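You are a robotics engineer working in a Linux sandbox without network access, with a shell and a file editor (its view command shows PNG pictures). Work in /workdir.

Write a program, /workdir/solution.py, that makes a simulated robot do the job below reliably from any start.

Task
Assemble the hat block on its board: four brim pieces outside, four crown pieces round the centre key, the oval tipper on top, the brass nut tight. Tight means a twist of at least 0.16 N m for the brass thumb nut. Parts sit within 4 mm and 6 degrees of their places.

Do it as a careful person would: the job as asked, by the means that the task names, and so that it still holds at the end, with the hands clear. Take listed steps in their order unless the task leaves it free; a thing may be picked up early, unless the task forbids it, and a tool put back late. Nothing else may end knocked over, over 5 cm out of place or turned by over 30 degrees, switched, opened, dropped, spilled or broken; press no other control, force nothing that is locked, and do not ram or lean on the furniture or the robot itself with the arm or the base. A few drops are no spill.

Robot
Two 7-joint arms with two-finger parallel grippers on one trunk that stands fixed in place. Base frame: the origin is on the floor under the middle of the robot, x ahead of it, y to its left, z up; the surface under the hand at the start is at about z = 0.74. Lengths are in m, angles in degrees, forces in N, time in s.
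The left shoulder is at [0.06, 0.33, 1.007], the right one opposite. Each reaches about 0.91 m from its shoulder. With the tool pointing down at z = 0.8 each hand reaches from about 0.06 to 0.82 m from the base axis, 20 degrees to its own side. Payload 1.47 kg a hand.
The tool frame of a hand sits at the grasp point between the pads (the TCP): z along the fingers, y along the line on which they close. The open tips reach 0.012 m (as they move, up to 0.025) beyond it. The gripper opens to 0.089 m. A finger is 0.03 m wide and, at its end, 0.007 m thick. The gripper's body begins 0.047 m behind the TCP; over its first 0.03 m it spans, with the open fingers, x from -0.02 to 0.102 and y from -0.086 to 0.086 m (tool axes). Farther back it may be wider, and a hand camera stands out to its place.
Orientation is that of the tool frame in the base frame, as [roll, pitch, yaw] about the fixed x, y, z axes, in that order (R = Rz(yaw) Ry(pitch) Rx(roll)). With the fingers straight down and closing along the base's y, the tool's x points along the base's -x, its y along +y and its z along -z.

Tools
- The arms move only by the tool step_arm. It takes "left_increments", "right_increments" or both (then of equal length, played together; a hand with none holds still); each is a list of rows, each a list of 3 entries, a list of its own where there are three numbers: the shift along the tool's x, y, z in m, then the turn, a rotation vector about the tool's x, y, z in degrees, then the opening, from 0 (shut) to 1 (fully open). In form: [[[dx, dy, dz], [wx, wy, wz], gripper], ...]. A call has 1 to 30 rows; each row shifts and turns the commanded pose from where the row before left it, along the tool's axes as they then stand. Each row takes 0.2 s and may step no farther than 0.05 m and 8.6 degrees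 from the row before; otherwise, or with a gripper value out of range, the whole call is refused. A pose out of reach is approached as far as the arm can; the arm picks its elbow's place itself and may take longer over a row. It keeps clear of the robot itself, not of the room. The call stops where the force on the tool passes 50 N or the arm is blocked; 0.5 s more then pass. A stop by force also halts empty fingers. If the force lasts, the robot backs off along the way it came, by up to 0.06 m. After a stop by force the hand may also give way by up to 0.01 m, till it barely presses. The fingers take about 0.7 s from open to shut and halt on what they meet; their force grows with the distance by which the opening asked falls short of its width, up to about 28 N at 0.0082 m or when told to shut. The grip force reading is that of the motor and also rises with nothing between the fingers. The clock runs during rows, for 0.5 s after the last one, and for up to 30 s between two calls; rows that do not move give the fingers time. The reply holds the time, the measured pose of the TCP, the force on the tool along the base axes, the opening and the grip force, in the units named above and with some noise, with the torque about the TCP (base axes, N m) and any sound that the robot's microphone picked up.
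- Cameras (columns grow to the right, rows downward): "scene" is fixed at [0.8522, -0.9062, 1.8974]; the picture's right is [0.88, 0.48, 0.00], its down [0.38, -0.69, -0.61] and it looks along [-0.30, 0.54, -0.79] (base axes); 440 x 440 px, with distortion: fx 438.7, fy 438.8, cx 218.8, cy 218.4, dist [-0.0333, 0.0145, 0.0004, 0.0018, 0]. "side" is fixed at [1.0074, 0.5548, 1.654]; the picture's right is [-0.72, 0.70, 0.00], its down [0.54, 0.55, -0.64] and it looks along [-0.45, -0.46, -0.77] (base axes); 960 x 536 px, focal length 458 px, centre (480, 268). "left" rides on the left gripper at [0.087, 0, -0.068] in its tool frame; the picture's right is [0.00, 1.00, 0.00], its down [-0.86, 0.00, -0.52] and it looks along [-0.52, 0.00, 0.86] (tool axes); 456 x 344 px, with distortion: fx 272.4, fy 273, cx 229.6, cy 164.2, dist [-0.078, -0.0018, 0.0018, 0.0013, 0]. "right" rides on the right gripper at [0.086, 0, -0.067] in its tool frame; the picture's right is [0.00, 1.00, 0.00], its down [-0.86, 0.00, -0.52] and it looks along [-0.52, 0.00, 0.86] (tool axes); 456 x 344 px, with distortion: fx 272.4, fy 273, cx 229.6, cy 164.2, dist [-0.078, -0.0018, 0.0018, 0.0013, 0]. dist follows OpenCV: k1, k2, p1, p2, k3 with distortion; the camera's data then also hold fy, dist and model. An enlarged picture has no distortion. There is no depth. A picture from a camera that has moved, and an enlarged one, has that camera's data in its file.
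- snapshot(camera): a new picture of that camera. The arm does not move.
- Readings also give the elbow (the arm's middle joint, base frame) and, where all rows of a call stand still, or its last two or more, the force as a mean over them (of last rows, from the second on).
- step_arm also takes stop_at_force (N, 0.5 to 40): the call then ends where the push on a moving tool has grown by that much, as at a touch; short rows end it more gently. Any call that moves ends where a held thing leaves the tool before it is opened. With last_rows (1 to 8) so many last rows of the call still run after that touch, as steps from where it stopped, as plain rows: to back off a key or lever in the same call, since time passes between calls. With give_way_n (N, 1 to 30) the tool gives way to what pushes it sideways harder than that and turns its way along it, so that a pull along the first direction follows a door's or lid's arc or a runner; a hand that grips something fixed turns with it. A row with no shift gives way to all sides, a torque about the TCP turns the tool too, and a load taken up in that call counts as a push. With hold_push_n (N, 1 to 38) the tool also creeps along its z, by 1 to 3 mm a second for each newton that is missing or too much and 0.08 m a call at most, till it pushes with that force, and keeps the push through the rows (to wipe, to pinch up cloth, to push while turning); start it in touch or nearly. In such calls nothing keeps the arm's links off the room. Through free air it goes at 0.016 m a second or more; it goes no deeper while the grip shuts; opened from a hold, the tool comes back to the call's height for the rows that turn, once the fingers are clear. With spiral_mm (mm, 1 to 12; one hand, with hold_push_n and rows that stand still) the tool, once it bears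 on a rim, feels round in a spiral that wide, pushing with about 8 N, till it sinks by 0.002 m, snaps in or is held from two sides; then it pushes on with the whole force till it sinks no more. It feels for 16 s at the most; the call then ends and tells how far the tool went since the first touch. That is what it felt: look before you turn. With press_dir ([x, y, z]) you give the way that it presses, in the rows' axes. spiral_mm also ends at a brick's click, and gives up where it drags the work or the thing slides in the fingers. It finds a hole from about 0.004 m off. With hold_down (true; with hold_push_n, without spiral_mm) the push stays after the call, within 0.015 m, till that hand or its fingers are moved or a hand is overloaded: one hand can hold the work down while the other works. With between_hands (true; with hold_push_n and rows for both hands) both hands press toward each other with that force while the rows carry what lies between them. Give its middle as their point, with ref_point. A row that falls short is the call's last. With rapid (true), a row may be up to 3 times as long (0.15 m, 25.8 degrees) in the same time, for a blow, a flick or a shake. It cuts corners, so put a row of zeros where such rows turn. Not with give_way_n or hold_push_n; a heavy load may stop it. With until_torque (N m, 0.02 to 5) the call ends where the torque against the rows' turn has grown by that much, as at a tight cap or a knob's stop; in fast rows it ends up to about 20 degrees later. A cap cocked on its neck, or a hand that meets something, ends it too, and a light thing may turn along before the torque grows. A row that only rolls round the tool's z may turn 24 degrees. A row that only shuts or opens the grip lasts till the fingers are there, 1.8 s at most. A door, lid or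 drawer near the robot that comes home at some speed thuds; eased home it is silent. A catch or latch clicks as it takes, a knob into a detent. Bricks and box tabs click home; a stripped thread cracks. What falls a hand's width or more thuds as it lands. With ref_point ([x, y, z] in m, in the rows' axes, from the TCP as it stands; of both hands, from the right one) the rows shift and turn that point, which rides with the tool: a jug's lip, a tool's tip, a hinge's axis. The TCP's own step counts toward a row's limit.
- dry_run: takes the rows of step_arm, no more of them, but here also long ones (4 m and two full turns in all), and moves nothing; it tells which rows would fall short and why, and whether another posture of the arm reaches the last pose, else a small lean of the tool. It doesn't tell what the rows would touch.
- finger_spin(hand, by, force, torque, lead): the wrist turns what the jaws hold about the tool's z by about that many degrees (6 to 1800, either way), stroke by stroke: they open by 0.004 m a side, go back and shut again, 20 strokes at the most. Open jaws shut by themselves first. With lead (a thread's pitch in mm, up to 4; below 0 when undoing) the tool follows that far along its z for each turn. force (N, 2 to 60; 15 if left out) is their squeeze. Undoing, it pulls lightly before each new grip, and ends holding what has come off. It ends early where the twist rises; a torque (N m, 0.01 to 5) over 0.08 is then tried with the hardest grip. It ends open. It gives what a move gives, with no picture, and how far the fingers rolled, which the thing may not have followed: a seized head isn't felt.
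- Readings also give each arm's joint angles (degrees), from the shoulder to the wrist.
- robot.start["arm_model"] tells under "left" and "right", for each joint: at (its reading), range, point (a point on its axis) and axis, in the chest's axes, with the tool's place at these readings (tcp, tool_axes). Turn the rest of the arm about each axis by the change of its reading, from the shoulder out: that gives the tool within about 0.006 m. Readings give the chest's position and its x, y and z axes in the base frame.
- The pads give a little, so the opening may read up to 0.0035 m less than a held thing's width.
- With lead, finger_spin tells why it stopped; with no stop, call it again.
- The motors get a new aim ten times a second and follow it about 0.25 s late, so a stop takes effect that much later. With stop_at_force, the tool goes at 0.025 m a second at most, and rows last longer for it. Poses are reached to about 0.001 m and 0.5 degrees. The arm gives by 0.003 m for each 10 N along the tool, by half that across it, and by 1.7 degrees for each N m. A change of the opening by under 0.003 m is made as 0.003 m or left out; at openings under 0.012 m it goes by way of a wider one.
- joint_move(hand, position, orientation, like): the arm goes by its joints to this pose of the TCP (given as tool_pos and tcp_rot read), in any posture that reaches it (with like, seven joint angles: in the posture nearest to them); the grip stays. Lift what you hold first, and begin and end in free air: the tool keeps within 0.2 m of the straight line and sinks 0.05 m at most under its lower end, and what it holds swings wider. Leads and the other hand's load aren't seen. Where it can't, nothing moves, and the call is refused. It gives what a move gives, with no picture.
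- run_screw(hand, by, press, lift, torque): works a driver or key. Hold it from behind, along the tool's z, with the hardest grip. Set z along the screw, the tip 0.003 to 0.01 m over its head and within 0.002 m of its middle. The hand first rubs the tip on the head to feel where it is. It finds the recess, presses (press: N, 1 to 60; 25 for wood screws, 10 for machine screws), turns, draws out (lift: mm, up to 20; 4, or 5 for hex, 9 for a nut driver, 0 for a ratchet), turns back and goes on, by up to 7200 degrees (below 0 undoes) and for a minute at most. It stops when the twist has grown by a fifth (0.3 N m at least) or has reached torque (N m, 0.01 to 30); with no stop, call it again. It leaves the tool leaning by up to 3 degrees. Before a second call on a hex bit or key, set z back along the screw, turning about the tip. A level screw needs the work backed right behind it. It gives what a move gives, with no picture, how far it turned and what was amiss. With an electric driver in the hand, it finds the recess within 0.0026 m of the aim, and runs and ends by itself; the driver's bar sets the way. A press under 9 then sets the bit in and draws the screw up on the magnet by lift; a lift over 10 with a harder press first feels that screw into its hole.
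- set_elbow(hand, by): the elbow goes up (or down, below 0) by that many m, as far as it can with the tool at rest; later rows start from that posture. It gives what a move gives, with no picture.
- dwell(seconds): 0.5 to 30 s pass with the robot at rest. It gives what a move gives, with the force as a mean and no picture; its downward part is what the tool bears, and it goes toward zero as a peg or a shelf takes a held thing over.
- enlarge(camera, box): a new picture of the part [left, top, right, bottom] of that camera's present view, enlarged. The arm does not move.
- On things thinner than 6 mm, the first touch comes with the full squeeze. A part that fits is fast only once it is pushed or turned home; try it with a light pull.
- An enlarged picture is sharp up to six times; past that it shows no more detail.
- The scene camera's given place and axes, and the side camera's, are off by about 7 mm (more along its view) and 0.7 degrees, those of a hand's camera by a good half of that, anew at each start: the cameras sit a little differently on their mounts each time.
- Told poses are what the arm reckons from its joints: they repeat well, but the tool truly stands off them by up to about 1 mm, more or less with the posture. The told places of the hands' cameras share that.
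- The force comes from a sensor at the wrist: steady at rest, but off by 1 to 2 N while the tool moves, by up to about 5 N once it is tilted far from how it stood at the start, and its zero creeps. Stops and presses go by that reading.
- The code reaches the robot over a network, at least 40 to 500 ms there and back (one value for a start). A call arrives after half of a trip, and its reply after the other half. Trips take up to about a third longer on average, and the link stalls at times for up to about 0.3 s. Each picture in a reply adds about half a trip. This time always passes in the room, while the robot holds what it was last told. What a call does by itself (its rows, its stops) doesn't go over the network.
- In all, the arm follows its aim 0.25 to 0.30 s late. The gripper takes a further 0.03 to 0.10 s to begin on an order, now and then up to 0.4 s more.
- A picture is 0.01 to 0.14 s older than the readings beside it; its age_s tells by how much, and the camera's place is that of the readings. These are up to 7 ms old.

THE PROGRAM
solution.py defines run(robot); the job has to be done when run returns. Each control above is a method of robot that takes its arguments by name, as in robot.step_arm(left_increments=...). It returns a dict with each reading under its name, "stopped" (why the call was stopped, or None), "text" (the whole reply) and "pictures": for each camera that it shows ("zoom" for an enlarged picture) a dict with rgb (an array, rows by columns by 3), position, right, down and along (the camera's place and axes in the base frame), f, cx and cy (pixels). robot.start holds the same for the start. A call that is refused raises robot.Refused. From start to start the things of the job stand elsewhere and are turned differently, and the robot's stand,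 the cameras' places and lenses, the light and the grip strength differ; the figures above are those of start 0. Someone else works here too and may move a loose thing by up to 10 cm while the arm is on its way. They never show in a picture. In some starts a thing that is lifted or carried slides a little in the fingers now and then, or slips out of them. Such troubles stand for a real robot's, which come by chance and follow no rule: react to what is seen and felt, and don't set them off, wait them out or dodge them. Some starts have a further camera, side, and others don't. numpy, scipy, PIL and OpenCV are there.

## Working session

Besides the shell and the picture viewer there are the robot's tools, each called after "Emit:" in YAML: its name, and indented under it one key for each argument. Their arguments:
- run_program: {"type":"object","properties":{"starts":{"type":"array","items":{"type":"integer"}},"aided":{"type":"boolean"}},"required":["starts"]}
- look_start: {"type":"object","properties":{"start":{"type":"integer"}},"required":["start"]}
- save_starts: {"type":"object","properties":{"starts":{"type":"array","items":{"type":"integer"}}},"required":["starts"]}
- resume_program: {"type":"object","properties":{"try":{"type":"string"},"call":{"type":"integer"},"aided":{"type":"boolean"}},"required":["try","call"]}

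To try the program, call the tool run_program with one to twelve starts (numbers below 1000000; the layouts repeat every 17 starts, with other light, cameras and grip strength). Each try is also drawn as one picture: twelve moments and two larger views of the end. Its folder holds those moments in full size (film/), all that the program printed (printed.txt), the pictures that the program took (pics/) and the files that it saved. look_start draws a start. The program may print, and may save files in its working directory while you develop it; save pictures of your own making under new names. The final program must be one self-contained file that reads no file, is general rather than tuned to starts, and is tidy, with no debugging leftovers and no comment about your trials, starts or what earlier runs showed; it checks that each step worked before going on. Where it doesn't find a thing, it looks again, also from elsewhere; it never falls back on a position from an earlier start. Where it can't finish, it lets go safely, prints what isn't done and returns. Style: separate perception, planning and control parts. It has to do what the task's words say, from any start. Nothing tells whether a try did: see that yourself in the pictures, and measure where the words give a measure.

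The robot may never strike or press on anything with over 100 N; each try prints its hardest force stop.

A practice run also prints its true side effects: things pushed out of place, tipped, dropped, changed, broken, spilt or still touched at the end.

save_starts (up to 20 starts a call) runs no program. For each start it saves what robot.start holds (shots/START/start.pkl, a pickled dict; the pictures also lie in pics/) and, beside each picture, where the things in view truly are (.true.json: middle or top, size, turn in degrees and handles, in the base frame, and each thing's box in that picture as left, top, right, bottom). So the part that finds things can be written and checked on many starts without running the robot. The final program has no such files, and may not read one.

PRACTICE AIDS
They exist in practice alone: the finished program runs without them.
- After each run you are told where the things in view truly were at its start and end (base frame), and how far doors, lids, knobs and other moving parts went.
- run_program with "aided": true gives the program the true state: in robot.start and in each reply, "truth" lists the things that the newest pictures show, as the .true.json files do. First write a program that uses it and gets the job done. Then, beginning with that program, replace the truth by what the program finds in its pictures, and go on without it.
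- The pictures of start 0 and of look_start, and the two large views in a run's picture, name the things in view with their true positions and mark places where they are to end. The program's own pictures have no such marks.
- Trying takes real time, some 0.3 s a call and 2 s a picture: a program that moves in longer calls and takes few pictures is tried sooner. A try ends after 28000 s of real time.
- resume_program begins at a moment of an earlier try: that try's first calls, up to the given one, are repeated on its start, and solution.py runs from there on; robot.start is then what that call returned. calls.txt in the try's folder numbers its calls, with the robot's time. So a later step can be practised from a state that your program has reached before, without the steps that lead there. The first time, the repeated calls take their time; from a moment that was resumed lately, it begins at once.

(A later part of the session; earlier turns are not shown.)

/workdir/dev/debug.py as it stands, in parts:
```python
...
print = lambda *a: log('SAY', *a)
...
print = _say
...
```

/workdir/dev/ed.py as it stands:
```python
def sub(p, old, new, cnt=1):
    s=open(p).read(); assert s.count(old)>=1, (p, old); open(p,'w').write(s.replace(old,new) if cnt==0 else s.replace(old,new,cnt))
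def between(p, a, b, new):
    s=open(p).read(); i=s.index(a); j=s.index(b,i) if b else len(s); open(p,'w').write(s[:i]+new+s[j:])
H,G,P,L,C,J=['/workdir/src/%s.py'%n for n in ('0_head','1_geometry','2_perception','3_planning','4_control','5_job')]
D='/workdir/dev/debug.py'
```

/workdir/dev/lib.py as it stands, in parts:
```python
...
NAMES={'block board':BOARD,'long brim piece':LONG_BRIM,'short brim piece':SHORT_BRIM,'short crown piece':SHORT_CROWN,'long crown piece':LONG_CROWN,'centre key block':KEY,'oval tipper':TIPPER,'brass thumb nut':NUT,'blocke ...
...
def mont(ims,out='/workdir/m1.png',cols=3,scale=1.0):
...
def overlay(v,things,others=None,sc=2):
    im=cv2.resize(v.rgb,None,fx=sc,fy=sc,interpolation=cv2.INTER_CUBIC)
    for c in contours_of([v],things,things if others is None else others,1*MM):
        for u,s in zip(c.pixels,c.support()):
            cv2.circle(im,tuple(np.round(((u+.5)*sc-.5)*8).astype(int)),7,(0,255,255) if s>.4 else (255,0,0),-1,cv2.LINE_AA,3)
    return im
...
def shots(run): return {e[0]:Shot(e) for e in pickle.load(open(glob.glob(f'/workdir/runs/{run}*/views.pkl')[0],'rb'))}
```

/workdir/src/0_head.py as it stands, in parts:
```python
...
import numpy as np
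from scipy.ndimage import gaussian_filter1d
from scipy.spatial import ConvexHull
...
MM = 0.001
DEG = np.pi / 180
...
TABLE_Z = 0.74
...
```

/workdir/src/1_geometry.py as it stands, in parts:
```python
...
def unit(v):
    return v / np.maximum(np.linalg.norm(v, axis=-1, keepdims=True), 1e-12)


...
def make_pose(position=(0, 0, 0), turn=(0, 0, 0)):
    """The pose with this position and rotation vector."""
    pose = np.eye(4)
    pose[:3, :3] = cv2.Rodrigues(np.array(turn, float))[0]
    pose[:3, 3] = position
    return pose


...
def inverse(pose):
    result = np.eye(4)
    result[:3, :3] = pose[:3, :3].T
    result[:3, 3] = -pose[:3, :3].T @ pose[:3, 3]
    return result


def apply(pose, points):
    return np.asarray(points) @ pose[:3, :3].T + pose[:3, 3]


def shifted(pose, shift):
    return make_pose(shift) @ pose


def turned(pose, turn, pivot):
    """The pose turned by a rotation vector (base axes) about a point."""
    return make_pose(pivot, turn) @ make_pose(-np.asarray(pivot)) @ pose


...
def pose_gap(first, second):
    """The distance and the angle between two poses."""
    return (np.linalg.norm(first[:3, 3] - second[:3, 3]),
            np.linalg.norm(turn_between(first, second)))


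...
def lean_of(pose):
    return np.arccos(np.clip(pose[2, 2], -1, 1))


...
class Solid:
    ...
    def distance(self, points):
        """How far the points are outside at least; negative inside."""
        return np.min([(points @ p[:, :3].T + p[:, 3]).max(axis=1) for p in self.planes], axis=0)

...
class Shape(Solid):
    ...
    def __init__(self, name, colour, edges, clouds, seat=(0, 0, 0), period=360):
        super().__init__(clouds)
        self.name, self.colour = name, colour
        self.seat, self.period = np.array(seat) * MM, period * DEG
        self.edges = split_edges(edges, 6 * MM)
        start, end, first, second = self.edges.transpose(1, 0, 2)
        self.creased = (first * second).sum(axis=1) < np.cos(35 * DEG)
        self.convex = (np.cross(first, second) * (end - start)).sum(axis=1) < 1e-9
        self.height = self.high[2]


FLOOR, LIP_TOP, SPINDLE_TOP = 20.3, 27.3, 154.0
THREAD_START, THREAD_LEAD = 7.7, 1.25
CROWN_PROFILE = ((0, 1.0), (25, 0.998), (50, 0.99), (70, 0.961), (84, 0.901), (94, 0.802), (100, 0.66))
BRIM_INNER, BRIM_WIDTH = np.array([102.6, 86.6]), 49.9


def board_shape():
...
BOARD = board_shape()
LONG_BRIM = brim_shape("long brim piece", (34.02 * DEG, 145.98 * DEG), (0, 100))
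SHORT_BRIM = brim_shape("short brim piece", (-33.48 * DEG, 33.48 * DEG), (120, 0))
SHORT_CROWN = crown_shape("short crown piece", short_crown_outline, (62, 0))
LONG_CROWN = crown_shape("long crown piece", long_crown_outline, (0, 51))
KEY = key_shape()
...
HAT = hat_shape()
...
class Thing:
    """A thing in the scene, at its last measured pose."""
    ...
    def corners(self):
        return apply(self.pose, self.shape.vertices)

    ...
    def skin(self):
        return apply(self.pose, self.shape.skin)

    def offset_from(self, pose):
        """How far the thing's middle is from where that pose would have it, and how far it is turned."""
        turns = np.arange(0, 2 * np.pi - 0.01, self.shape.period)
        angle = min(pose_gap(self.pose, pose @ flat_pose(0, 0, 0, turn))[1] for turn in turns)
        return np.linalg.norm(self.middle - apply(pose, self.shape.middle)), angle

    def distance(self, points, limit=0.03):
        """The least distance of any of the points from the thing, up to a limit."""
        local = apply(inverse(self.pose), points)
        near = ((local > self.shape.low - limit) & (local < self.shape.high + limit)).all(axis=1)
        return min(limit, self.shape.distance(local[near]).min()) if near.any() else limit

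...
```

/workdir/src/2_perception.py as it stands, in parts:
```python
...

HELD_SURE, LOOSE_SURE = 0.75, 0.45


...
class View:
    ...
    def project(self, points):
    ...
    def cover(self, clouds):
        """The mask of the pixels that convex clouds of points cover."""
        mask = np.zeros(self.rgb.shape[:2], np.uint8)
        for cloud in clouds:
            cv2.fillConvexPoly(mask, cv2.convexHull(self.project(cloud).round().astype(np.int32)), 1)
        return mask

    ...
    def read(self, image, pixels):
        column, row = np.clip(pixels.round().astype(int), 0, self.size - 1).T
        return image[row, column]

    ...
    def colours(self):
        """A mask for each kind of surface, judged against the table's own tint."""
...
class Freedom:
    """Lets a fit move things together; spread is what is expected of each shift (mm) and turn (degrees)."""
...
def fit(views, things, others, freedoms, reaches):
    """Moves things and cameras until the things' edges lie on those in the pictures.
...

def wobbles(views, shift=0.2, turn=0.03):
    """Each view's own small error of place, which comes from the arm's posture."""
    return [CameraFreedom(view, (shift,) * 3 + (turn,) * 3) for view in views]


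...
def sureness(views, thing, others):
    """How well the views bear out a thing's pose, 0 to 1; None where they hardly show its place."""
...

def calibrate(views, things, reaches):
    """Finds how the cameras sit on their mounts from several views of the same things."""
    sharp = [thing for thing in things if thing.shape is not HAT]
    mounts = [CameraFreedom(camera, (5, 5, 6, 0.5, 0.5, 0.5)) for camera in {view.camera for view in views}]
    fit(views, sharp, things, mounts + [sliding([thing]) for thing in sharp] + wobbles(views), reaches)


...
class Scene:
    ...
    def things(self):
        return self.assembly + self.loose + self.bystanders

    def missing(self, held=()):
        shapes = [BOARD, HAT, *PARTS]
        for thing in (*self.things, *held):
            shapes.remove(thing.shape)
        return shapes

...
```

View /workdir/m1.png

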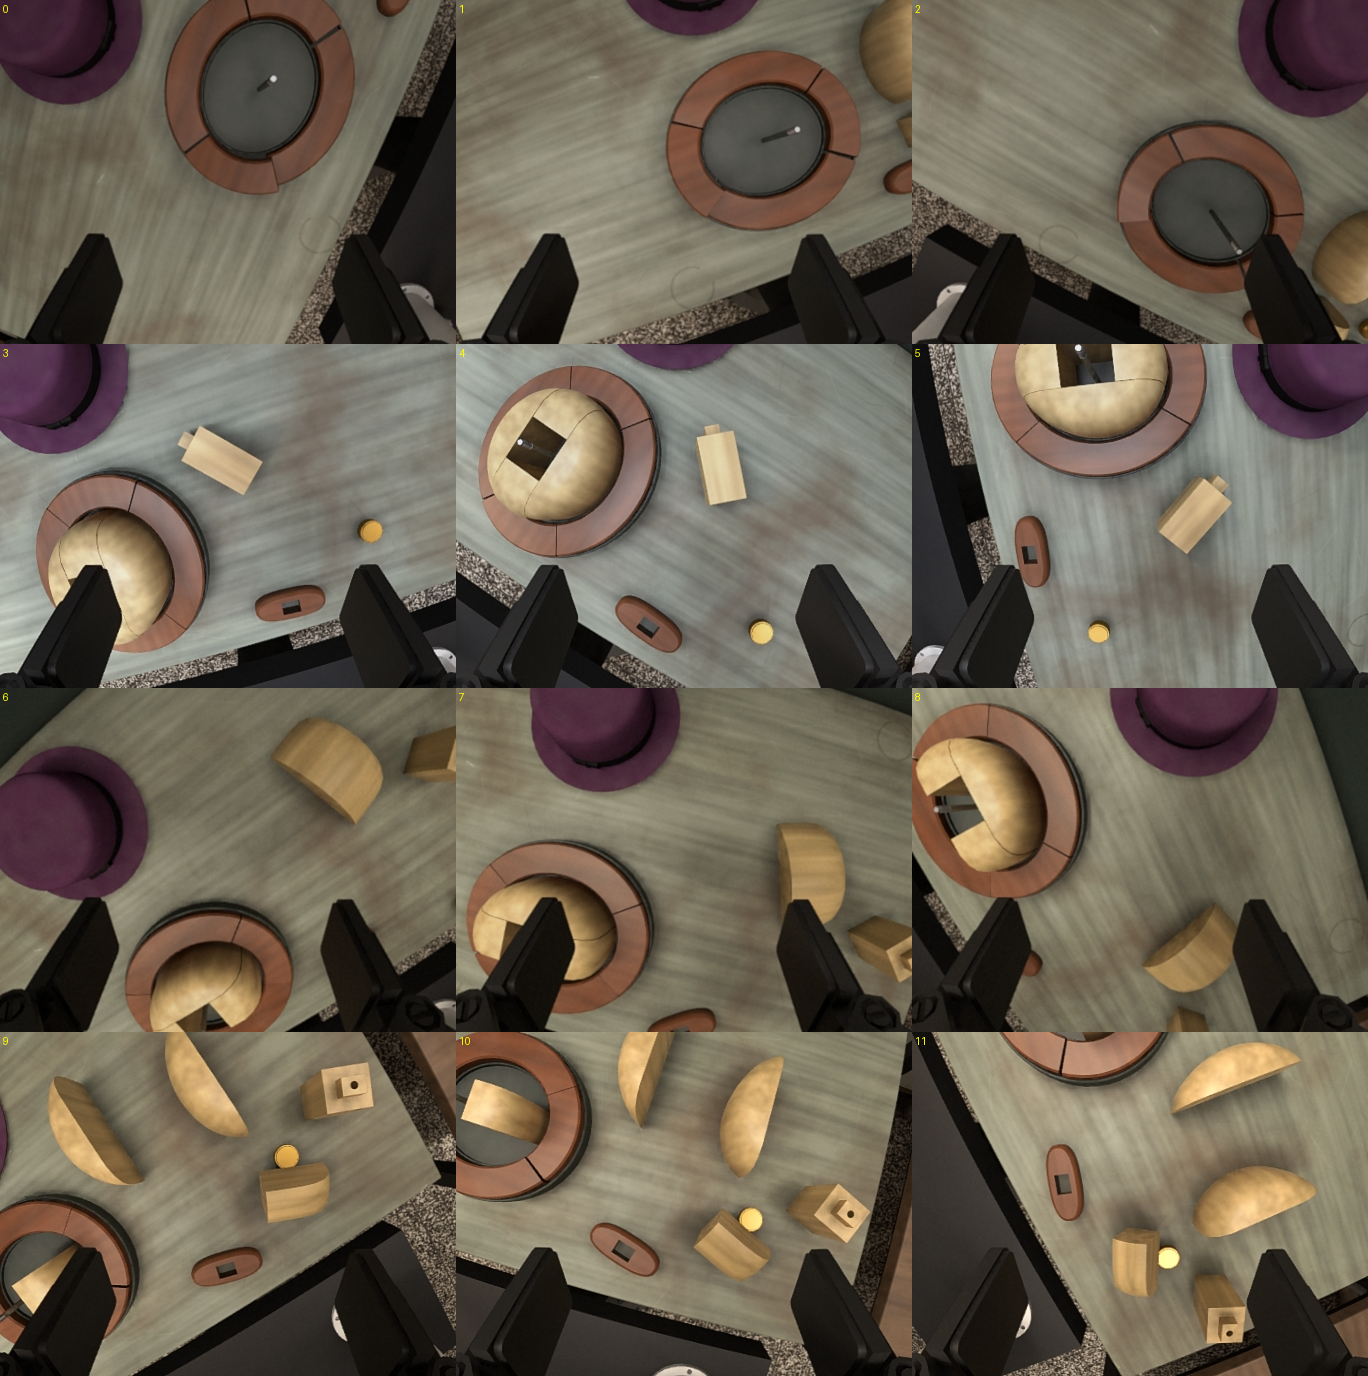

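```bash
cd /workdir && export OMP_NUM_THREADS=1 OPENBLAS_NUM_THREADS=1 && cat > /tmp/e.py <<'EOF'
exec(open('/workdir/dev/ed.py').read())
sub(H,"from scipy.ndimage import gaussian_filter1d","from scipy.ndimage import gaussian_filter, gaussian_filter1d, maximum_filter")
sub(P,'''def wobbles(views''','''class Space:
    """The space over the table, with how strongly the views speak for an unknown thing of one colour in each cell."""

    CELL = 5 * MM
    LOW = np.array([0.12, -0.72, TABLE_Z - 0.015])
    BLOCKS, BLOCK = (60, 96, 17), 3
    FOR, AGAINST = 1.0, -2.0

    def __init__(self, views, colour, known):
        self.known, self.witnesses = known, [self._witness(view, colour, known) for view in views]
        middles = (np.indices(self.BLOCKS).reshape(3, -1).T * self.BLOCK + self.BLOCK // 2)
        rough = self._votes(middles).reshape(self.BLOCKS)
        block = np.ones((self.BLOCK,) * 3, np.float32)
        votes, near = np.kron(rough, block), np.kron(maximum_filter(rough, 5) > 0.4, block) > 0
        votes[near] = self._votes(np.argwhere(near))
        self.votes = gaussian_filter(votes, 0.8)

    def _witness(self, view, colour, known):
        """A view, what each of its pixels says, and how far each can see past the known things."""
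        alike = view.cover(apply(thing.pose, cloud) for thing in known for cloud in thing.shape.corners
                           if thing.shape.colour == colour or view is None or {thing.shape.colour, colour} == GOLDEN)
        explained = cv2.dilate(alike, np.ones((5, 5), np.uint8)) > 0
        marks = np.where(view.colours[colour], self.FOR * ~explained, self.AGAINST * ~view.colours["glare"]) * view.clear
        depth = np.full(marks.shape, 9, np.float32)
        for thing in known:
            column, row = np.clip(view.project(thing.skin).round().astype(int), 0, view.size - 1).T
            np.minimum.at(depth, (row, column), np.linalg.norm(thing.skin - view.pose[:3, 3], axis=1))
        return view, marks, cv2.erode(depth, np.ones((5, 5), np.uint8))

    def _votes(self, cells):
        points = self.LOW + cells * self.CELL
        total, count = np.zeros((2, len(points)))
        for view, marks, depth in self.witnesses:
            pixels = view.project(points)
            mark = view.read(marks, pixels) * (np.linalg.norm(points - view.pose[:3, 3], axis=1) < view.read(depth, pixels) + 0.01)
            total, count = total + mark, count + (mark != 0)
        votes = total / (count + 1)
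        votes[points[:, 2] < TABLE_Z - MM] = self.AGAINST
        for thing in self.known:
            local = apply(inverse(thing.pose), points)
            near = np.flatnonzero(((local > thing.shape.low) & (local < thing.shape.high)).all(axis=1))
            if len(near) and thing.shape is not HAT:
                votes[near[thing.shape.distance(local[near]) < (-8 if thing.shape is BOARD else -2) * MM]] = self.AGAINST
        return votes

    def candidates(self, shape, climbers=600, most=10):
        """Poses in which a shape lies best within the likely cells, found by climbing from many random ones."""
        seeds, random = np.argwhere(self.votes > 0.35), np.random.default_rng(0)
        if len(seeds) < 20:
            return []
        points = shape.skin[random.choice(len(shape.skin), 160)] - shape.middle
        points -= 1.5 * MM * unit(points)

        def rate(middles, turns):
            cells = (points @ turns.as_matrix().transpose(0, 2, 1) + middles[:, None] - self.LOW) / self.CELL
            index = np.clip(cells.round().astype(int), 0, np.array(self.votes.shape) - 1)
            return self.votes[index[..., 0], index[..., 1], index[..., 2]].mean(axis=1)

        middles = self.LOW + random.choice(seeds, climbers) * self.CELL
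        turns = random.normal(size=(climbers, 4))
        scores = rate(middles, Rotation.from_quat(turns))
        for stride in np.geomspace(0.015, 0.001, 160):
            shifts, spins = random.normal(size=(2, climbers, 3)) * stride * (random.random((2, climbers, 1)) < 0.7)
            trial = middles + shifts, Rotation.from_rotvec(spins * 1.5 / shape.radius) * Rotation.from_quat(turns)
            marks = rate(*trial)
            better = marks > scores
            middles[better], turns[better], scores[better] = trial[0][better], trial[1].as_quat()[better], marks[better]
        kept = []
        for index in np.argsort(-scores)[:climbers // 3]:
            pose = make_pose(middles[index], Rotation.from_quat(turns[index]).as_rotvec()) @ make_pose(-shape.middle)
            distinct = all((np.array(thing.offset_from(pose)) > (0.02, 30 * DEG)).any() for thing in kept)
            if scores[index] > 0 and len(kept) < most and distinct:
                kept.append(Thing(shape, pose)); kept[-1].score = scores[index]
        return kept


def wobbles(views''')
sub(P," or view is None","")
sub(P,"HELD_SURE, LOOSE_SURE = 0.75, 0.45",'HELD_SURE, LOOSE_SURE = 0.75, 0.45\nGOLDEN = {"wood", "brass"}')
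EOF
python3 /tmp/e.py; cat > dev/t8.py <<'EOF'
# tumbled finder test
exec(open('/workdir/dev/lib.py').read())
CASES=[('023_start0',(215,218,221),SHORT_BRIM),('023_start5',(395,398,401),KEY),('023_start13',(399,402,405),LONG_CROWN),('023_start16',(294,297,300),SHORT_CROWN),('021_start7',(534,537,540),KEY),('021_start14',(103,106,109),LONG_BRIM)]
def case(run,ks,shape,more=0):
    S=shots(run); ks=list(ks)+[k for k in sorted(S) if k>ks[-1]][:more]
    V=[S[k].views[0] for k in ks]; sc=S[min(k for k in S if k>ks[2])].scene
    T=[t for k in ks for t in S[k].truth if NAMES.get(t['name']) is shape and (t.get('tilt') or t['foot_top_z'][0]>.745 and t['centre'][2]>.773)]
    return V,sc,T[-1]
if __name__=='__main__':
  ims=[]
  for run,ks,shape in CASES:
    V,sc,T=case(run,ks,shape,int(sys.argv[1])); known=sc.things
    print(run,T,[s.name for s in sc.missing()])
    t0=time.time(); sp=Space(V,shape.colour,known); t1=time.time(); C=sp.candidates(shape); t2=time.time(); R=[]
    for t in C:
        p0=t.pose
        fit(V,[t],known,[Freedom([t],make_pose(t.middle),(8,8,8,8,8,8))],(6,4,3,2,1.5,1))
        s=sureness(V,t,known) or 0; R.append((s,t))
        print('   %.2f sure %.2f'%(t.score,s),((t.middle-T['centre'])*1e3).round(0),'lean %.0f low %.1f'%(lean_of(t.pose)/DEG,(t.corners[:,2].min()-.74)*1e3),t.pose[2,:3].round(2),'moved %.0f'%(pose_gap(p0,t.pose)[1]/DEG))
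    print('  times %.1f %.1f %.1f'%(t1-t0,t2-t1,time.time()-t2))
    if R:
        b=max(R,key=lambda r:r[0])[1]; ims+=[overlay(v,[b],known+[b],1) for v in V[:3]]
  mont(ims,cols=3,scale=.8)
EOF
python3 dev/t8.py 0
```

```text
023_start0 {'name': 'short brim piece', 'centre': [0.477, 0.168, 0.784], 'size': [0.067, 0.151, 0.023], 'yaw': 92.0, 'tilt': 11, 'foot_top_z': [0.758, 0.811]} ['short brim piece']
   0.63 sure 0.15 [-5.  1. 35.] lean 91 low 32.5 [-0.85  0.52 -0.02] moved 5
   0.62 sure 0.14 [-6.  6. 34.] lean 96 low 28.8 [-0.83 -0.55 -0.11] moved 5
   0.61 sure 0.21 [ 8. -1. 42.] lean 98 low 28.6 [ 0.74 -0.66 -0.14] moved 15
   0.60 sure 0.17 [ 8.  1. 37.] lean 90 low 31.7 [-0.83 -0.55  0.  ] moved 4
   0.60 sure 0.15 [-1.  4. 36.] lean 96 low 26.0 [ 0.85 -0.52 -0.1 ] moved 1
   0.60 sure 0.20 [ 4.  1. 33.] lean 87 low 18.6 [0.57 0.82 0.06] moved 5
   0.60 sure 0.17 [-2.  2. 19.] lean 92 low 29.1 [-1.    0.07 -0.04] moved 4
   0.60 sure 0.10 [ 1.  8. 34.] lean 87 low 21.2 [0.73 0.68 0.05] moved 2
   0.59 sure 0.12 [ 7.  0. 17.] lean 93 low 26.8 [-1.    0.08 -0.05] moved 6
   0.59 sure 0.14 [ 9.  3. 41.] lean 93 low 26.4 [-0.73  0.68 -0.05] moved 4
  times 0.3 0.9 0.6
023_start5 {'name': 'centre key block', 'centre': [0.593, -0.061, 0.77], 'size': [0.06, 0.054, 0.117], 'yaw': 29.0, 'tilt': 90, 'foot_top_z': [0.74, 0.8]} ['centre key']
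   0.52 sure 0.14 [-14.  -3.  37.] lean 11 low 4.4 [-0.01 -0.19  0.98] moved 1
   0.49 sure 0.30 [-10.  -3.  27.] lean 33 low -11.9 [ 0.53 -0.15  0.84] moved 5
   0.49 sure 0.14 [-9. -3. 30.] lean 2 low 0.2 [ 0.02 -0.03  1.  ] moved 2
   0.48 sure 0.32 [ 0.  6. 23.] lean 106 low 5.8 [-0.91 -0.3  -0.28] moved 3
   0.45 sure 0.25 [-2.  4. 22.] lean 144 low -6.0 [-0.45 -0.37 -0.81] moved 4
   0.45 sure 0.20 [-14.  -1.  29.] lean 167 low -2.2 [ 0.21 -0.08 -0.97] moved 5
   0.45 sure 0.18 [-13.  -1.  30.] lean 40 low -9.2 [0.61 0.23 0.76] moved 1
  times 0.2 0.8 0.3
023_start13 {'name': 'long crown piece', 'centre': [0.635, -0.406, 0.767], 'size': [0.182, 0.054, 0.1], 'yaw': 18.0, 'tilt': 90, 'foot_top_z': [0.74, 0.794]} ['long crown piece']
   0.72 sure 0.22 [11. 30. 35.] lean 104 low 4.8 [-0.77 -0.59 -0.24] moved 3
   0.70 sure 0.15 [ 0. 30. 38.] lean 76 low -2.7 [ 0.76 -0.6   0.24] moved 3
   0.66 sure 0.22 [15. 42. 51.] lean 91 low 10.6 [-0.88 -0.47 -0.01] moved 6
   0.64 sure 0.27 [14. 42. 62.] lean 91 low -4.9 [-0.97  0.24 -0.02] moved 3
   0.63 sure 0.14 [ 3. 20. 29.] lean 102 low 2.8 [-0.72 -0.66 -0.2 ] moved 1
   0.62 sure 0.17 [11. 30. 39.] lean 93 low 5.5 [ 0.83 -0.56 -0.05] moved 3
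   0.61 sure 0.17 [12. 44. 49.] lean 99 low 6.9 [ 0.88 -0.44 -0.16] moved 5
   0.61 sure 0.23 [ 2. 31. 60.] lean 119 low -3.6 [ 0.82  0.29 -0.49] moved 3
   0.60 sure 0.23 [-0. 38. 66.] lean 58 low -13.7 [-0.81  0.25  0.53] moved 7
  times 0.3 0.9 0.4
023_start16 {'name': 'short crown piece', 'centre': [0.336, -0.339, 0.781], 'size': [0.066, 0.054, 0.1], 'yaw': 153.0, 'tilt': 90, 'foot_top_z': [0.74, 0.822]} ['short crown piece']
   0.69 sure 0.47 [ 3.  8. 13.] lean 18 low -6.9 [ 0.29 -0.12  0.95] moved 3
   0.69 sure 0.32 [ 5. 15. 16.] lean 25 low -2.1 [-0.41  0.08  0.91] moved 4
   0.67 sure 0.27 [ 3. 16. 12.] lean 10 low -3.5 [0.12 0.13 0.98] moved 4
   0.66 sure 0.38 [1. 1. 6.] lean 145 low 2.5 [-0.57 -0.04 -0.82] moved 6
   0.65 sure 0.32 [10. 16. 13.] lean 13 low -2.4 [-0.22 -0.04  0.97] moved 4
   0.65 sure 0.31 [ 1. -3.  9.] lean 120 low -5.6 [ 0.86  0.05 -0.5 ] moved 3
  times 0.3 0.8 0.3
021_start7 {'name': 'centre key block', 'centre': [0.364, -0.436, 0.77], 'size': [0.06, 0.054, 0.117], 'yaw': -179.0, 'tilt': 90, 'foot_top_z': [0.74, 0.8]} ['centre key']
   0.42 sure 0.43 [-0.  2. 22.] lean 137 low -1.6 [ 0.68  0.11 -0.73] moved 7
   0.42 sure 0.35 [-0.  3. 14.] lean 106 low -0.2 [-0.95 -0.14 -0.28] moved 4
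   0.42 sure 0.35 [14.  1. 34.] lean 46 low 0.4 [-0.72 -0.07  0.69] moved 5
   0.40 sure 0.28 [ 0.  1. 34.] lean 18 low -1.1 [-0.31 -0.01  0.95] moved 4
   0.40 sure 0.53 [16.  1.  2.] lean 85 low -3.0 [1.   0.   0.08] moved 7
   0.40 sure 0.23 [ 8.  4. 23.] lean 134 low -4.9 [ 0.53  0.49 -0.69] moved 1
   0.38 sure 0.29 [31. -2. 44.] lean 14 low 10.5 [ 0.23 -0.    0.97] moved 2
   0.38 sure 0.21 [21.  4. 24.] lean 163 low -7.1 [ 0.16  0.25 -0.95] moved 2
  times 0.2 0.9 0.4
021_start14 {'name': 'long brim piece', 'centre': [0.58, 0.113, 0.778], 'size': [0.253, 0.088, 0.023], 'yaw': -75.0, 'tilt': 0, 'foot_top_z': [0.767, 0.79]} ['long brim piece']
   0.52 sure 0.14 [11.  1. 51.] lean 81 low 15.5 [-0.64 -0.75  0.16] moved 4
   0.51 sure 0.25 [ 7. -3. 20.] lean 60 low -0.7 [-0.45 -0.73  0.51] moved 4
   0.50 sure 0.18 [ 19. -37.  77.] lean 83 low 9.3 [-0.88 -0.45  0.13] moved 2
   0.49 sure 0.24 [ 19. -12.  84.] lean 94 low 1.3 [-0.97 -0.21 -0.08] moved 2
   0.49 sure 0.16 [ 21. -21.  55.] lean 87 low 13.6 [-0.71 -0.7   0.05] moved 2
   0.49 sure 0.29 [ 5. -5. 15.] lean 125 low 1.8 [ 0.12  0.81 -0.57] moved 4
   0.49 sure 0.15 [14.  4. 49.] lean 87 low 3.7 [ 0.74 -0.67  0.06] moved 2
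   0.48 sure 0.16 [16.  8. 75.] lean 98 low 14.3 [-0.84 -0.53 -0.13] moved 1
   0.47 sure 0.15 [10. 11. 64.] lean 97 low 14.5 [-0.76 -0.64 -0.12] moved 3
   0.47 sure 0.14 [14. -1. 77.] lean 87 low 15.7 [ 0.85 -0.53  0.06] moved 1
  times 0.2 1.0 0.5
```

```bash
cd /workdir && export OMP_NUM_THREADS=1 OPENBLAS_NUM_THREADS=1 && cat > /tmp/e.py <<'EOF'
exec(open('/workdir/dev/ed.py').read())
sub(H,"from scipy.ndimage import gaussian_filter, gaussian_filter1d, maximum_filter","from scipy.ndimage import gaussian_filter1d, uniform_filter")
between(P,'class Space:','def wobbles(views','''class Traces:
    """What the views show of things of one colour that are not among the known ones."""

    FOR, AGAINST = 1.0, -1.5
    CELL, HALF = 4 * MM, 45

    def __init__(self, views, colour, known):
        self.known, self.witnesses = known, []
        alike = [thing for thing in known if thing.shape.colour == colour or {thing.shape.colour, colour} == GOLDEN]
        for view in views:
            explained = view.cover(apply(thing.pose, cloud) for thing in alike for cloud in thing.shape.corners)
            marks = np.where(view.colours[colour], self.FOR * (cv2.dilate(explained, np.ones((3, 3))) == 0),
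                             self.AGAINST * ~view.colours["glare"]) * view.clear
            depth = np.full(marks.shape, 9, np.float32)
            for thing in known:
                column, row = np.clip(view.project(thing.skin).round().astype(int), 0, view.size - 1).T
                np.minimum.at(depth, (row, column), np.linalg.norm(thing.skin - view.pose[:3, 3], axis=1))
            self.witnesses.append((view, marks.astype(np.float32), cv2.erode(depth, np.ones((5, 5)))))

    def votes(self, points):
        """For each point and view, whether the view speaks for or against a thing there, or cannot tell."""
        votes = np.zeros((len(points), len(self.witnesses)), np.float32)
        for column, (view, marks, depth) in zip(votes.T, self.witnesses):
            pixels = view.project(points)
            in_front = np.linalg.norm(points - view.pose[:3, 3], axis=1) < view.read(depth, pixels) + 0.01
            column[:] = view.read(marks, pixels) * in_front
        return votes

    def spots(self, most=2):
        """The middles of the largest patches on which the views agree."""
        grid = np.mgrid[0.12:1.0:0.008, -0.7:0.7:0.008, TABLE_Z + 0.008:TABLE_Z + 0.13:0.012]
        points = grid.reshape(3, -1).T
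        votes = self.votes(points)
        likely = votes.sum(axis=1) / ((votes != 0).sum(axis=1) + 1) > 0.55
        density, spots = uniform_filter(likely.reshape(grid.shape[1:]).astype(float), (7, 7, 3)).ravel(), []
        while len(spots) < most and (density * likely).max() > 0.1:
            near = np.linalg.norm((points - points[np.argmax(density * likely)])[:, :2], axis=1) < 0.13
            spots.append(points[near & likely].mean(axis=0))
            likely &= ~near
        return spots

    def _taken(self, points):
        """Which points lie within the table or a known thing."""
        taken = points[:, 2] < TABLE_Z - 2 * MM
        for thing in self.known:
            local = apply(inverse(thing.pose), points)
            near = np.flatnonzero(((local > thing.shape.low) & (local < thing.shape.high)).all(axis=1))
            taken[near] |= thing.shape.distance(local[near]) < -(9 if thing.shape in (BOARD, HAT) else 2) * MM
        return taken

    def candidates(self, shape, spot, climbers=400, most=10):
        """Things of a shape that best fill the traces round a spot, found by climbing from many random poses."""
        size, random = (2 * self.HALF, 2 * self.HALF, 60), np.random.default_rng(0)
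        low = np.r_[spot[:2] - self.HALF * self.CELL, TABLE_Z - 0.03]
        cells = low + np.indices(size).reshape(3, -1).T * self.CELL
        votes, taken = self.votes(cells), self._taken(cells)
        seeds = cells[(votes.sum(axis=1) / ((votes != 0).sum(axis=1) + 1) > 0.55) & ~taken]
        best = np.argsort(-(votes > 0).sum(axis=0))[:7]
        eyes = np.array([self.witnesses[index][0].pose[:3, 3] for index in best])
        votes = np.where(taken[:, None], 3 * self.AGAINST, votes[:, best]) / ((cells[:, None] - eyes) ** 2).sum(axis=2)
        points, normals = shape.facets(200)

        def rate(middles, turns):
            axes = turns.as_matrix()
            index = np.round(((points - shape.middle) @ axes.transpose(0, 2, 1) + middles[:, None] - low) / self.CELL)
            index = np.ravel_multi_index(index.astype(int).transpose(2, 0, 1), size, mode="clip")
            facing = abs(normals @ (unit(eyes - middles[:, None]) @ axes).transpose(0, 2, 1))
            return (votes[index] * facing).mean(axis=(1, 2))

        middles, turns = random.choice(seeds, climbers), random.normal(size=(climbers, 4))
        scores = rate(middles, Rotation.from_quat(turns))
        for stride in np.geomspace(0.02, 0.001, 200):
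            shifts, spins = random.normal(size=(2, climbers, 3)) * stride * random.random((2, climbers, 1))
            trial = middles + shifts, Rotation.from_rotvec(spins * 2 / shape.radius) * Rotation.from_quat(turns)
            marks = rate(*trial)
            better = marks > scores
            middles[better], turns[better], scores[better] = trial[0][better], trial[1].as_quat()[better], marks[better]
        kept = []
        for index in np.argsort(-scores)[:climbers // 2]:
            pose = make_pose(middles[index], Rotation.from_quat(turns[index]).as_rotvec()) @ make_pose(-shape.middle)
            distinct = all((np.array(thing.offset_from(pose)) > (0.015, 25 * DEG)).any() for thing in kept)
            if scores[index] > 0 and len(kept) < most and distinct:
                kept.append(Thing(shape, pose)); kept[-1].score = scores[index]
        return kept


''')
sub(G,'''        self.height = self.high[2]
''','''        self.height = self.high[2]

    def facets(self, count):
        """Points spread over the outside, with the normal at each."""
        points = np.random.default_rng(0).permutation(self.skin)
        normals = unit(np.stack([self.distance(points + step) - self.distance(points - step) for step in np.eye(3) * MM], 1))
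        outside = self.distance(points + 2 * MM * normals) > 1.5 * MM
        return points[outside][:count], normals[outside][:count]
''')
sub('/workdir/dev/t8.py',"sp=Space(V,shape.colour,known); t1=time.time(); C=sp.candidates(shape); t2","sp=Traces(V,shape.colour,known); spots=sp.spots(); print('  spots',np.round(spots,3).tolist()); t1=time.time(); C=sp.candidates(shape,spots[0]); t2")
sub('/workdir/dev/t8.py',"        print('   %.2f sure","        if s>.5 or len(R)<3: print('   #%d'%len(R),'%.2f sure")
EOF
python3 /tmp/e.py; python3 dev/t8.py 0;  python3 dev/t8.py 14
```

```text
023_start0 {'name': 'short brim piece', 'centre': [0.477, 0.168, 0.784], 'size': [0.067, 0.151, 0.023], 'yaw': 92.0, 'tilt': 11, 'foot_top_z': [0.758, 0.811]} ['short brim piece']
  spots [[0.477, 0.172, 0.802]]
   #1 3.77 sure 0.51 [-1.  2. -4.] lean 15 low 16.5 [0.23 0.09 0.97] moved 16
   #2 3.74 sure 0.62 [ 2. -0.  5.] lean 165 low 23.1 [ 0.15 -0.2  -0.97] moved 6
   #3 3.66 sure 0.60 [0. 0. 8.] lean 18 low 24.1 [-0.24  0.2   0.95] moved 15
   #4 3.60 sure 0.65 [-1.  0.  1.] lean 167 low 24.0 [-0.2  -0.12 -0.97] moved 3
   #5 3.53 sure 0.54 [-0.  0.  4.] lean 157 low 23.8 [-0.37 -0.13 -0.92] moved 17
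   #6 3.45 sure 0.57 [-2.  0.  2.] lean 2 low 32.9 [-0.04  0.01  1.  ] moved 16
   #8 3.36 sure 0.50 [3. 1. 9.] lean 16 low 25.4 [0.19 0.21 0.96] moved 14
   #9 3.34 sure 0.50 [-1.  1. 17.] lean 164 low 30.3 [-0.09  0.26 -0.96] moved 4
  times 0.1 1.9 0.6
023_start5 {'name': 'centre key block', 'centre': [0.593, -0.061, 0.77], 'size': [0.06, 0.054, 0.117], 'yaw': 29.0, 'tilt': 90, 'foot_top_z': [0.74, 0.8]} ['centre key']
  spots [[0.586, -0.062, 0.795]]
   #1 2.41 sure 0.96 [-1.  2. -1.] lean 90 low -1.1 [1.   0.01 0.  ] moved 14
   #2 2.41 sure 0.29 [-10.  -1.  33.] lean 33 low -5.0 [ 0.53 -0.12  0.84] moved 3
   #3 2.39 sure 0.67 [-1.  2. -0.] lean 88 low -2.0 [-0.1   0.99  0.03] moved 12
   #7 2.23 sure 0.94 [-1.  2. -1.] lean 89 low -1.9 [-1.   -0.    0.01] moved 11
  times 0.1 1.8 0.5
023_start13 {'name': 'long crown piece', 'centre': [0.635, -0.406, 0.767], 'size': [0.182, 0.054, 0.1], 'yaw': 18.0, 'tilt': 90, 'foot_top_z': [0.74, 0.794]} ['long crown piece']
  spots [[0.635, -0.387, 0.794], [0.698, -0.344, 0.797]]
   #1 2.33 sure 0.89 [-0. -1. -0.] lean 90 low -0.6 [-0.01  1.    0.  ] moved 7
   #2 2.31 sure 0.51 [-1.  9. 14.] lean 56 low -13.6 [0.05 0.82 0.57] moved 7
   #5 2.02 sure 0.89 [-0. -1.  0.] lean 90 low 0.2 [0. 1. 0.] moved 16
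  times 0.1 1.9 0.4
023_start16 {'name': 'short crown piece', 'centre': [0.336, -0.339, 0.781], 'size': [0.066, 0.054, 0.1], 'yaw': 153.0, 'tilt': 90, 'foot_top_z': [0.74, 0.822]} ['short crown piece']
  spots [[0.34, -0.331, 0.796]]
   #1 2.69 sure 0.85 [-1.  2. -1.] lean 90 low -1.5 [ 0.93 -0.38 -0.  ] moved 8
   #2 2.62 sure 0.55 [-2.  3. -4.] lean 92 low 4.0 [-0.26 -0.97 -0.03] moved 6
   #7 2.56 sure 0.58 [ 2. -0. -7.] lean 90 low -2.3 [-0.92  0.38  0.01] moved 5
  times 0.1 1.7 0.4
021_start7 {'name': 'centre key block', 'centre': [0.364, -0.436, 0.77], 'size': [0.06, 0.054, 0.117], 'yaw': -179.0, 'tilt': 90, 'foot_top_z': [0.74, 0.8]} ['centre key']
  spots [[0.367, -0.426, 0.781]]
   #1 1.00 sure 0.53 [-1.  3.  0.] lean 99 low -3.2 [-0.01 -0.99 -0.16] moved 6
   #2 0.99 sure 0.84 [-0.  0.  1.] lean 90 low 0.6 [-1. -0.  0.] moved 12
   #4 0.96 sure 0.61 [2. 3. 7.] lean 91 low 8.5 [-0.01 -1.   -0.02] moved 1
  times 0.1 1.8 0.4
021_start14 {'name': 'long brim piece', 'centre': [0.58, 0.113, 0.778], 'size': [0.253, 0.088, 0.023], 'yaw': -75.0, 'tilt': 0, 'foot_top_z': [0.767, 0.79]} ['long brim piece']
  spots [[0.596, 0.088, 0.802], [0.562, 0.192, 0.803]]
   #1 2.96 sure 0.31 [ 3. -2.  5.] lean 42 low 0.1 [0.05 0.66 0.75] moved 3
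   #2 2.94 sure 0.88 [-0. -1.  1.] lean 1 low 26.7 [ 0.   -0.02  1.  ] moved 12
   #3 2.81 sure 0.68 [ 3. -9.  6.] lean 172 low 21.6 [ 0.06  0.13 -0.99] moved 5
   #4 2.81 sure 0.77 [ 1. -2.  1.] lean 168 low 16.6 [ 0.09 -0.19 -0.98] moved 14
   #10 2.49 sure 0.85 [-0. -0.  2.] lean 1 low 25.2 [ 0.02 -0.01  1.  ] moved 18
  times 0.1 2.2 0.6
023_start0 {'name': 'short brim piece', 'centre': [0.477, 0.168, 0.784], 'size': [0.067, 0.151, 0.023], 'yaw': 92.0, 'tilt': 11, 'foot_top_z': [0.758, 0.811]} ['short brim piece']
  spots [[0.846, -0.679, 0.766], [0.473, 0.173, 0.788]]
   #1 0.70 sure 0.15 [ 249. -840.  172.] lean 51 low 167.2 [-0.61  0.48  0.64] moved 3
   #2 0.66 sure 0.07 [ 169. -903.  105.] lean 140 low 113.0 [ 0.62 -0.17 -0.77] moved 1
  times 0.6 3.1 0.4
023_start5 {'name': 'centre key block', 'centre': [0.593, -0.061, 0.77], 'size': [0.06, 0.054, 0.117], 'yaw': 29.0, 'tilt': 90, 'foot_top_z': [0.74, 0.8]} ['centre key']
  spots [[0.586, -0.063, 0.781]]
   #1 2.00 sure 0.90 [-1.  2.  0.] lean 90 low 0.1 [1. 0. 0.] moved 4
   #2 1.97 sure 0.60 [-1.  2.  0.] lean 90 low -0.4 [ 0.11 -0.99 -0.01] moved 4
   #3 1.83 sure 0.74 [-14.  -9.   0.] lean 90 low 0.2 [ 1. -0. -0.] moved 3
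  times 0.6 2.7 1.0
023_start13 {'name': 'long crown piece', 'centre': [0.635, -0.406, 0.767], 'size': [0.182, 0.054, 0.1], 'yaw': 18.0, 'tilt': 90, 'foot_top_z': [0.74, 0.794]} ['long crown piece']
  spots [[0.627, -0.401, 0.776], [0.837, 0.681, 0.772]]
   #1 2.25 sure 0.86 [-0. -1. -0.] lean 90 low 0.1 [-0.  1.  0.] moved 3
   #2 2.01 sure 0.57 [10.  2. -0.] lean 91 low -14.3 [-0.17  0.99 -0.02] moved 12
  times 0.6 3.1 1.5
023_start16 {'name': 'short crown piece', 'centre': [0.336, -0.339, 0.781], 'size': [0.066, 0.054, 0.1], 'yaw': 153.0, 'tilt': 90, 'foot_top_z': [0.74, 0.822]} ['short crown piece']
  spots [[0.339, -0.333, 0.791]]
   #1 3.17 sure 0.78 [-0.  2.  0.] lean 90 low -0.4 [ 0.92 -0.38 -0.  ] moved 11
   #2 3.06 sure 0.36 [ 5.  2. -4.] lean 84 low -3.2 [0.26 0.96 0.11] moved 3
  times 0.6 2.7 1.3
021_start7 {'name': 'centre key block', 'centre': [0.364, -0.436, 0.77], 'size': [0.06, 0.054, 0.117], 'yaw': -179.0, 'tilt': 90, 'foot_top_z': [0.74, 0.8]} ['centre key']
  spots [[0.367, -0.435, 0.784]]
   #1 1.55 sure 0.59 [-1.  3.  3.] lean 90 low 5.6 [ 0.01  1.   -0.  ] moved 12
   #2 1.47 sure 0.82 [-1.  0. -0.] lean 90 low -0.3 [ 1.   -0.01  0.  ] moved 13
   #3 1.40 sure 0.65 [16.  1. -0.] lean 90 low -0.3 [-1.   -0.01  0.  ] moved 10
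  times 0.7 2.8 1.4
021_start14 {'name': 'long brim piece', 'centre': [0.58, 0.113, 0.778], 'size': [0.253, 0.088, 0.023], 'yaw': -75.0, 'tilt': 0, 'foot_top_z': [0.767, 0.79]} ['long brim piece']
  spots [[0.499, -0.661, 0.801], [0.83, -0.646, 0.774]]
   #1 0.97 sure 0.09 [ -79. -757.  209.] lean 129 low 171.2 [-0.62 -0.47 -0.63] moved 3
   #2 0.95 sure 0.09 [ -85. -760.  195.] lean 150 low 161.5 [-0.49  0.03 -0.87] moved 1
  times 0.7 2.7 0.3
```

```bash
cd /workdir && export OMP_NUM_THREADS=1 OPENBLAS_NUM_THREADS=1 && cat > /tmp/e.py <<'EOF'
exec(open('/workdir/dev/ed.py').read())
sub(P,'''    def spots(self, most=2):
        """The middles of the largest patches on which the views agree."""
        grid = np.mgrid[0.12:1.0:0.008, -0.7:0.7:0.008, TABLE_Z + 0.008:TABLE_Z + 0.13:0.012]''','''    def spots(self, most=3):
        """The middles of the largest patches on which the views agree."""
        grid = np.mgrid[0.15:0.95:0.008, -0.62:0.64:0.008, TABLE_Z + 0.008:TABLE_Z + 0.13:0.012]''')
sub(P,"kept.append(Thing(shape, pose)); kept[-1].score = scores[index]\n        return kept\n","kept.append(Thing(shape, pose))\n        return kept\n")
sub(P,'''def calibrate(views''','''def fit_freely(views, thing, others):
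    """Fits a thing that may lie any way up. Returns its sureness, less for sinking into the table."""
    fit(views, [thing], others, [Freedom([thing], make_pose(thing.middle), (8,) * 6)], (6, 4, 3, 2, 1.5, 1))
    sunk = max(0, TABLE_Z - 2 * MM - thing.corners[:, 2].min())
    return (sureness(views, thing, others) or 0) - sunk / 0.03


def find_tumbled(views, shape, known):
    """The likeliest thing of this shape, lying in any way, that is not among the known ones; and its sureness."""
    traces, random = Traces(views, shape.colour, known), np.random.default_rng(0)
    trials = []
    for spot in traces.spots():
        trials += [(fit_freely(views, thing, known), thing) for thing in traces.candidates(shape, spot)]
        if any(sure > 0.75 for sure, _ in trials):
            break
    for _ in range(3):
        trials = sorted(trials, key=lambda trial: -trial[0])[:3]
        for _, thing in [trial for trial in trials if trial[0] > 0.35] * 4:
            shift, turn = random.normal(size=(2, 3)) * [[4 * MM], [7 * DEG]]
            variant = Thing(shape, shifted(turned(thing.pose, turn, thing.middle), shift))
            trials.append((fit_freely(views, variant, known), variant))
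    return max(trials, key=lambda trial: trial[0], default=(0, None))[::-1]


def calibrate(views''')
between('/workdir/dev/t8.py',"    t0=time.time(); sp=","  mont(","""    t0=time.time(); t,s=find_tumbled(V,shape,known)
    if t:
        print('    sure %.2f'%s,((t.middle-T['centre'])*1e3).round(0),'lean %.1f low %.1f'%(lean_of(t.pose)/DEG,(t.corners[:,2].min()-.74)*1e3),t.pose[2,:3].round(2),'%.1fs'%(time.time()-t0))
        ims+=[overlay(v,[t],known+[t],1) for v in V[:3]]
""")
sub('/workdir/dev/t8.py',"print(run,T,[s.name for s in sc.missing()])","print(run,T['name'],T['tilt'],T['foot_top_z'])")
EOF
python3 /tmp/e.py; python3 dev/t8.py 0 & python3 dev/t8.py 14 > /tmp/o; wait; cat /tmp/o
```

```text
023_start0 short brim piece 11 [0.758, 0.811]
    sure 0.67 [  0.   2. -10.] lean 174.1 low 16.6 [-0.07 -0.08 -0.99] 4.6s
023_start5 centre key block 90 [0.74, 0.8]
    sure 0.95 [-1.  2. -1.] lean 89.4 low -1.5 [1.   0.01 0.01] 3.6s
023_start13 long crown piece 90 [0.74, 0.794]
    sure 0.89 [-0. -1. -0.] lean 89.7 low -0.6 [-0.    1.    0.01] 3.6s
023_start16 short crown piece 90 [0.74, 0.822]
    sure 0.85 [-1.  2. -1.] lean 90.1 low -1.5 [ 0.93 -0.38 -0.  ] 3.5s
021_start7 centre key block 90 [0.74, 0.8]
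    sure 0.85 [-0.  0. -0.] lean 89.7 low -0.4 [-1.   -0.    0.01] 3.4s
021_start14 long brim piece 0 [0.767, 0.79]
    sure 0.87 [-0. -1.  1.] lean 1.3 low 26.5 [ 0.   -0.02  1.  ] 7.2s
023_start0 short brim piece 11 [0.758, 0.811]
    sure 0.70 [-1.  1. -2.] lean 169.0 low 17.8 [-0.09 -0.17 -0.98] 13.1s
023_start5 centre key block 90 [0.74, 0.8]
    sure 0.90 [-1.  2.  0.] lean 89.8 low 0.1 [1. 0. 0.] 10.0s
023_start13 long crown piece 90 [0.74, 0.794]
    sure 0.86 [-0. -1. -0.] lean 89.9 low 0.1 [-0.  1.  0.] 8.9s
023_start16 short crown piece 90 [0.74, 0.822]
    sure 0.78 [-0.  2.  0.] lean 90.3 low -0.3 [ 0.92 -0.38 -0.  ] 8.2s
021_start7 centre key block 90 [0.74, 0.8]
    sure 0.82 [-1.  0. -0.] lean 89.9 low -0.3 [ 1.   -0.01  0.  ] 8.2s
021_start14 long brim piece 0 [0.767, 0.79]
    sure 0.76 [ 0. -1. -1.] lean 179.6 low 24.7 [-0.   -0.01 -1.  ] 13.4s
```

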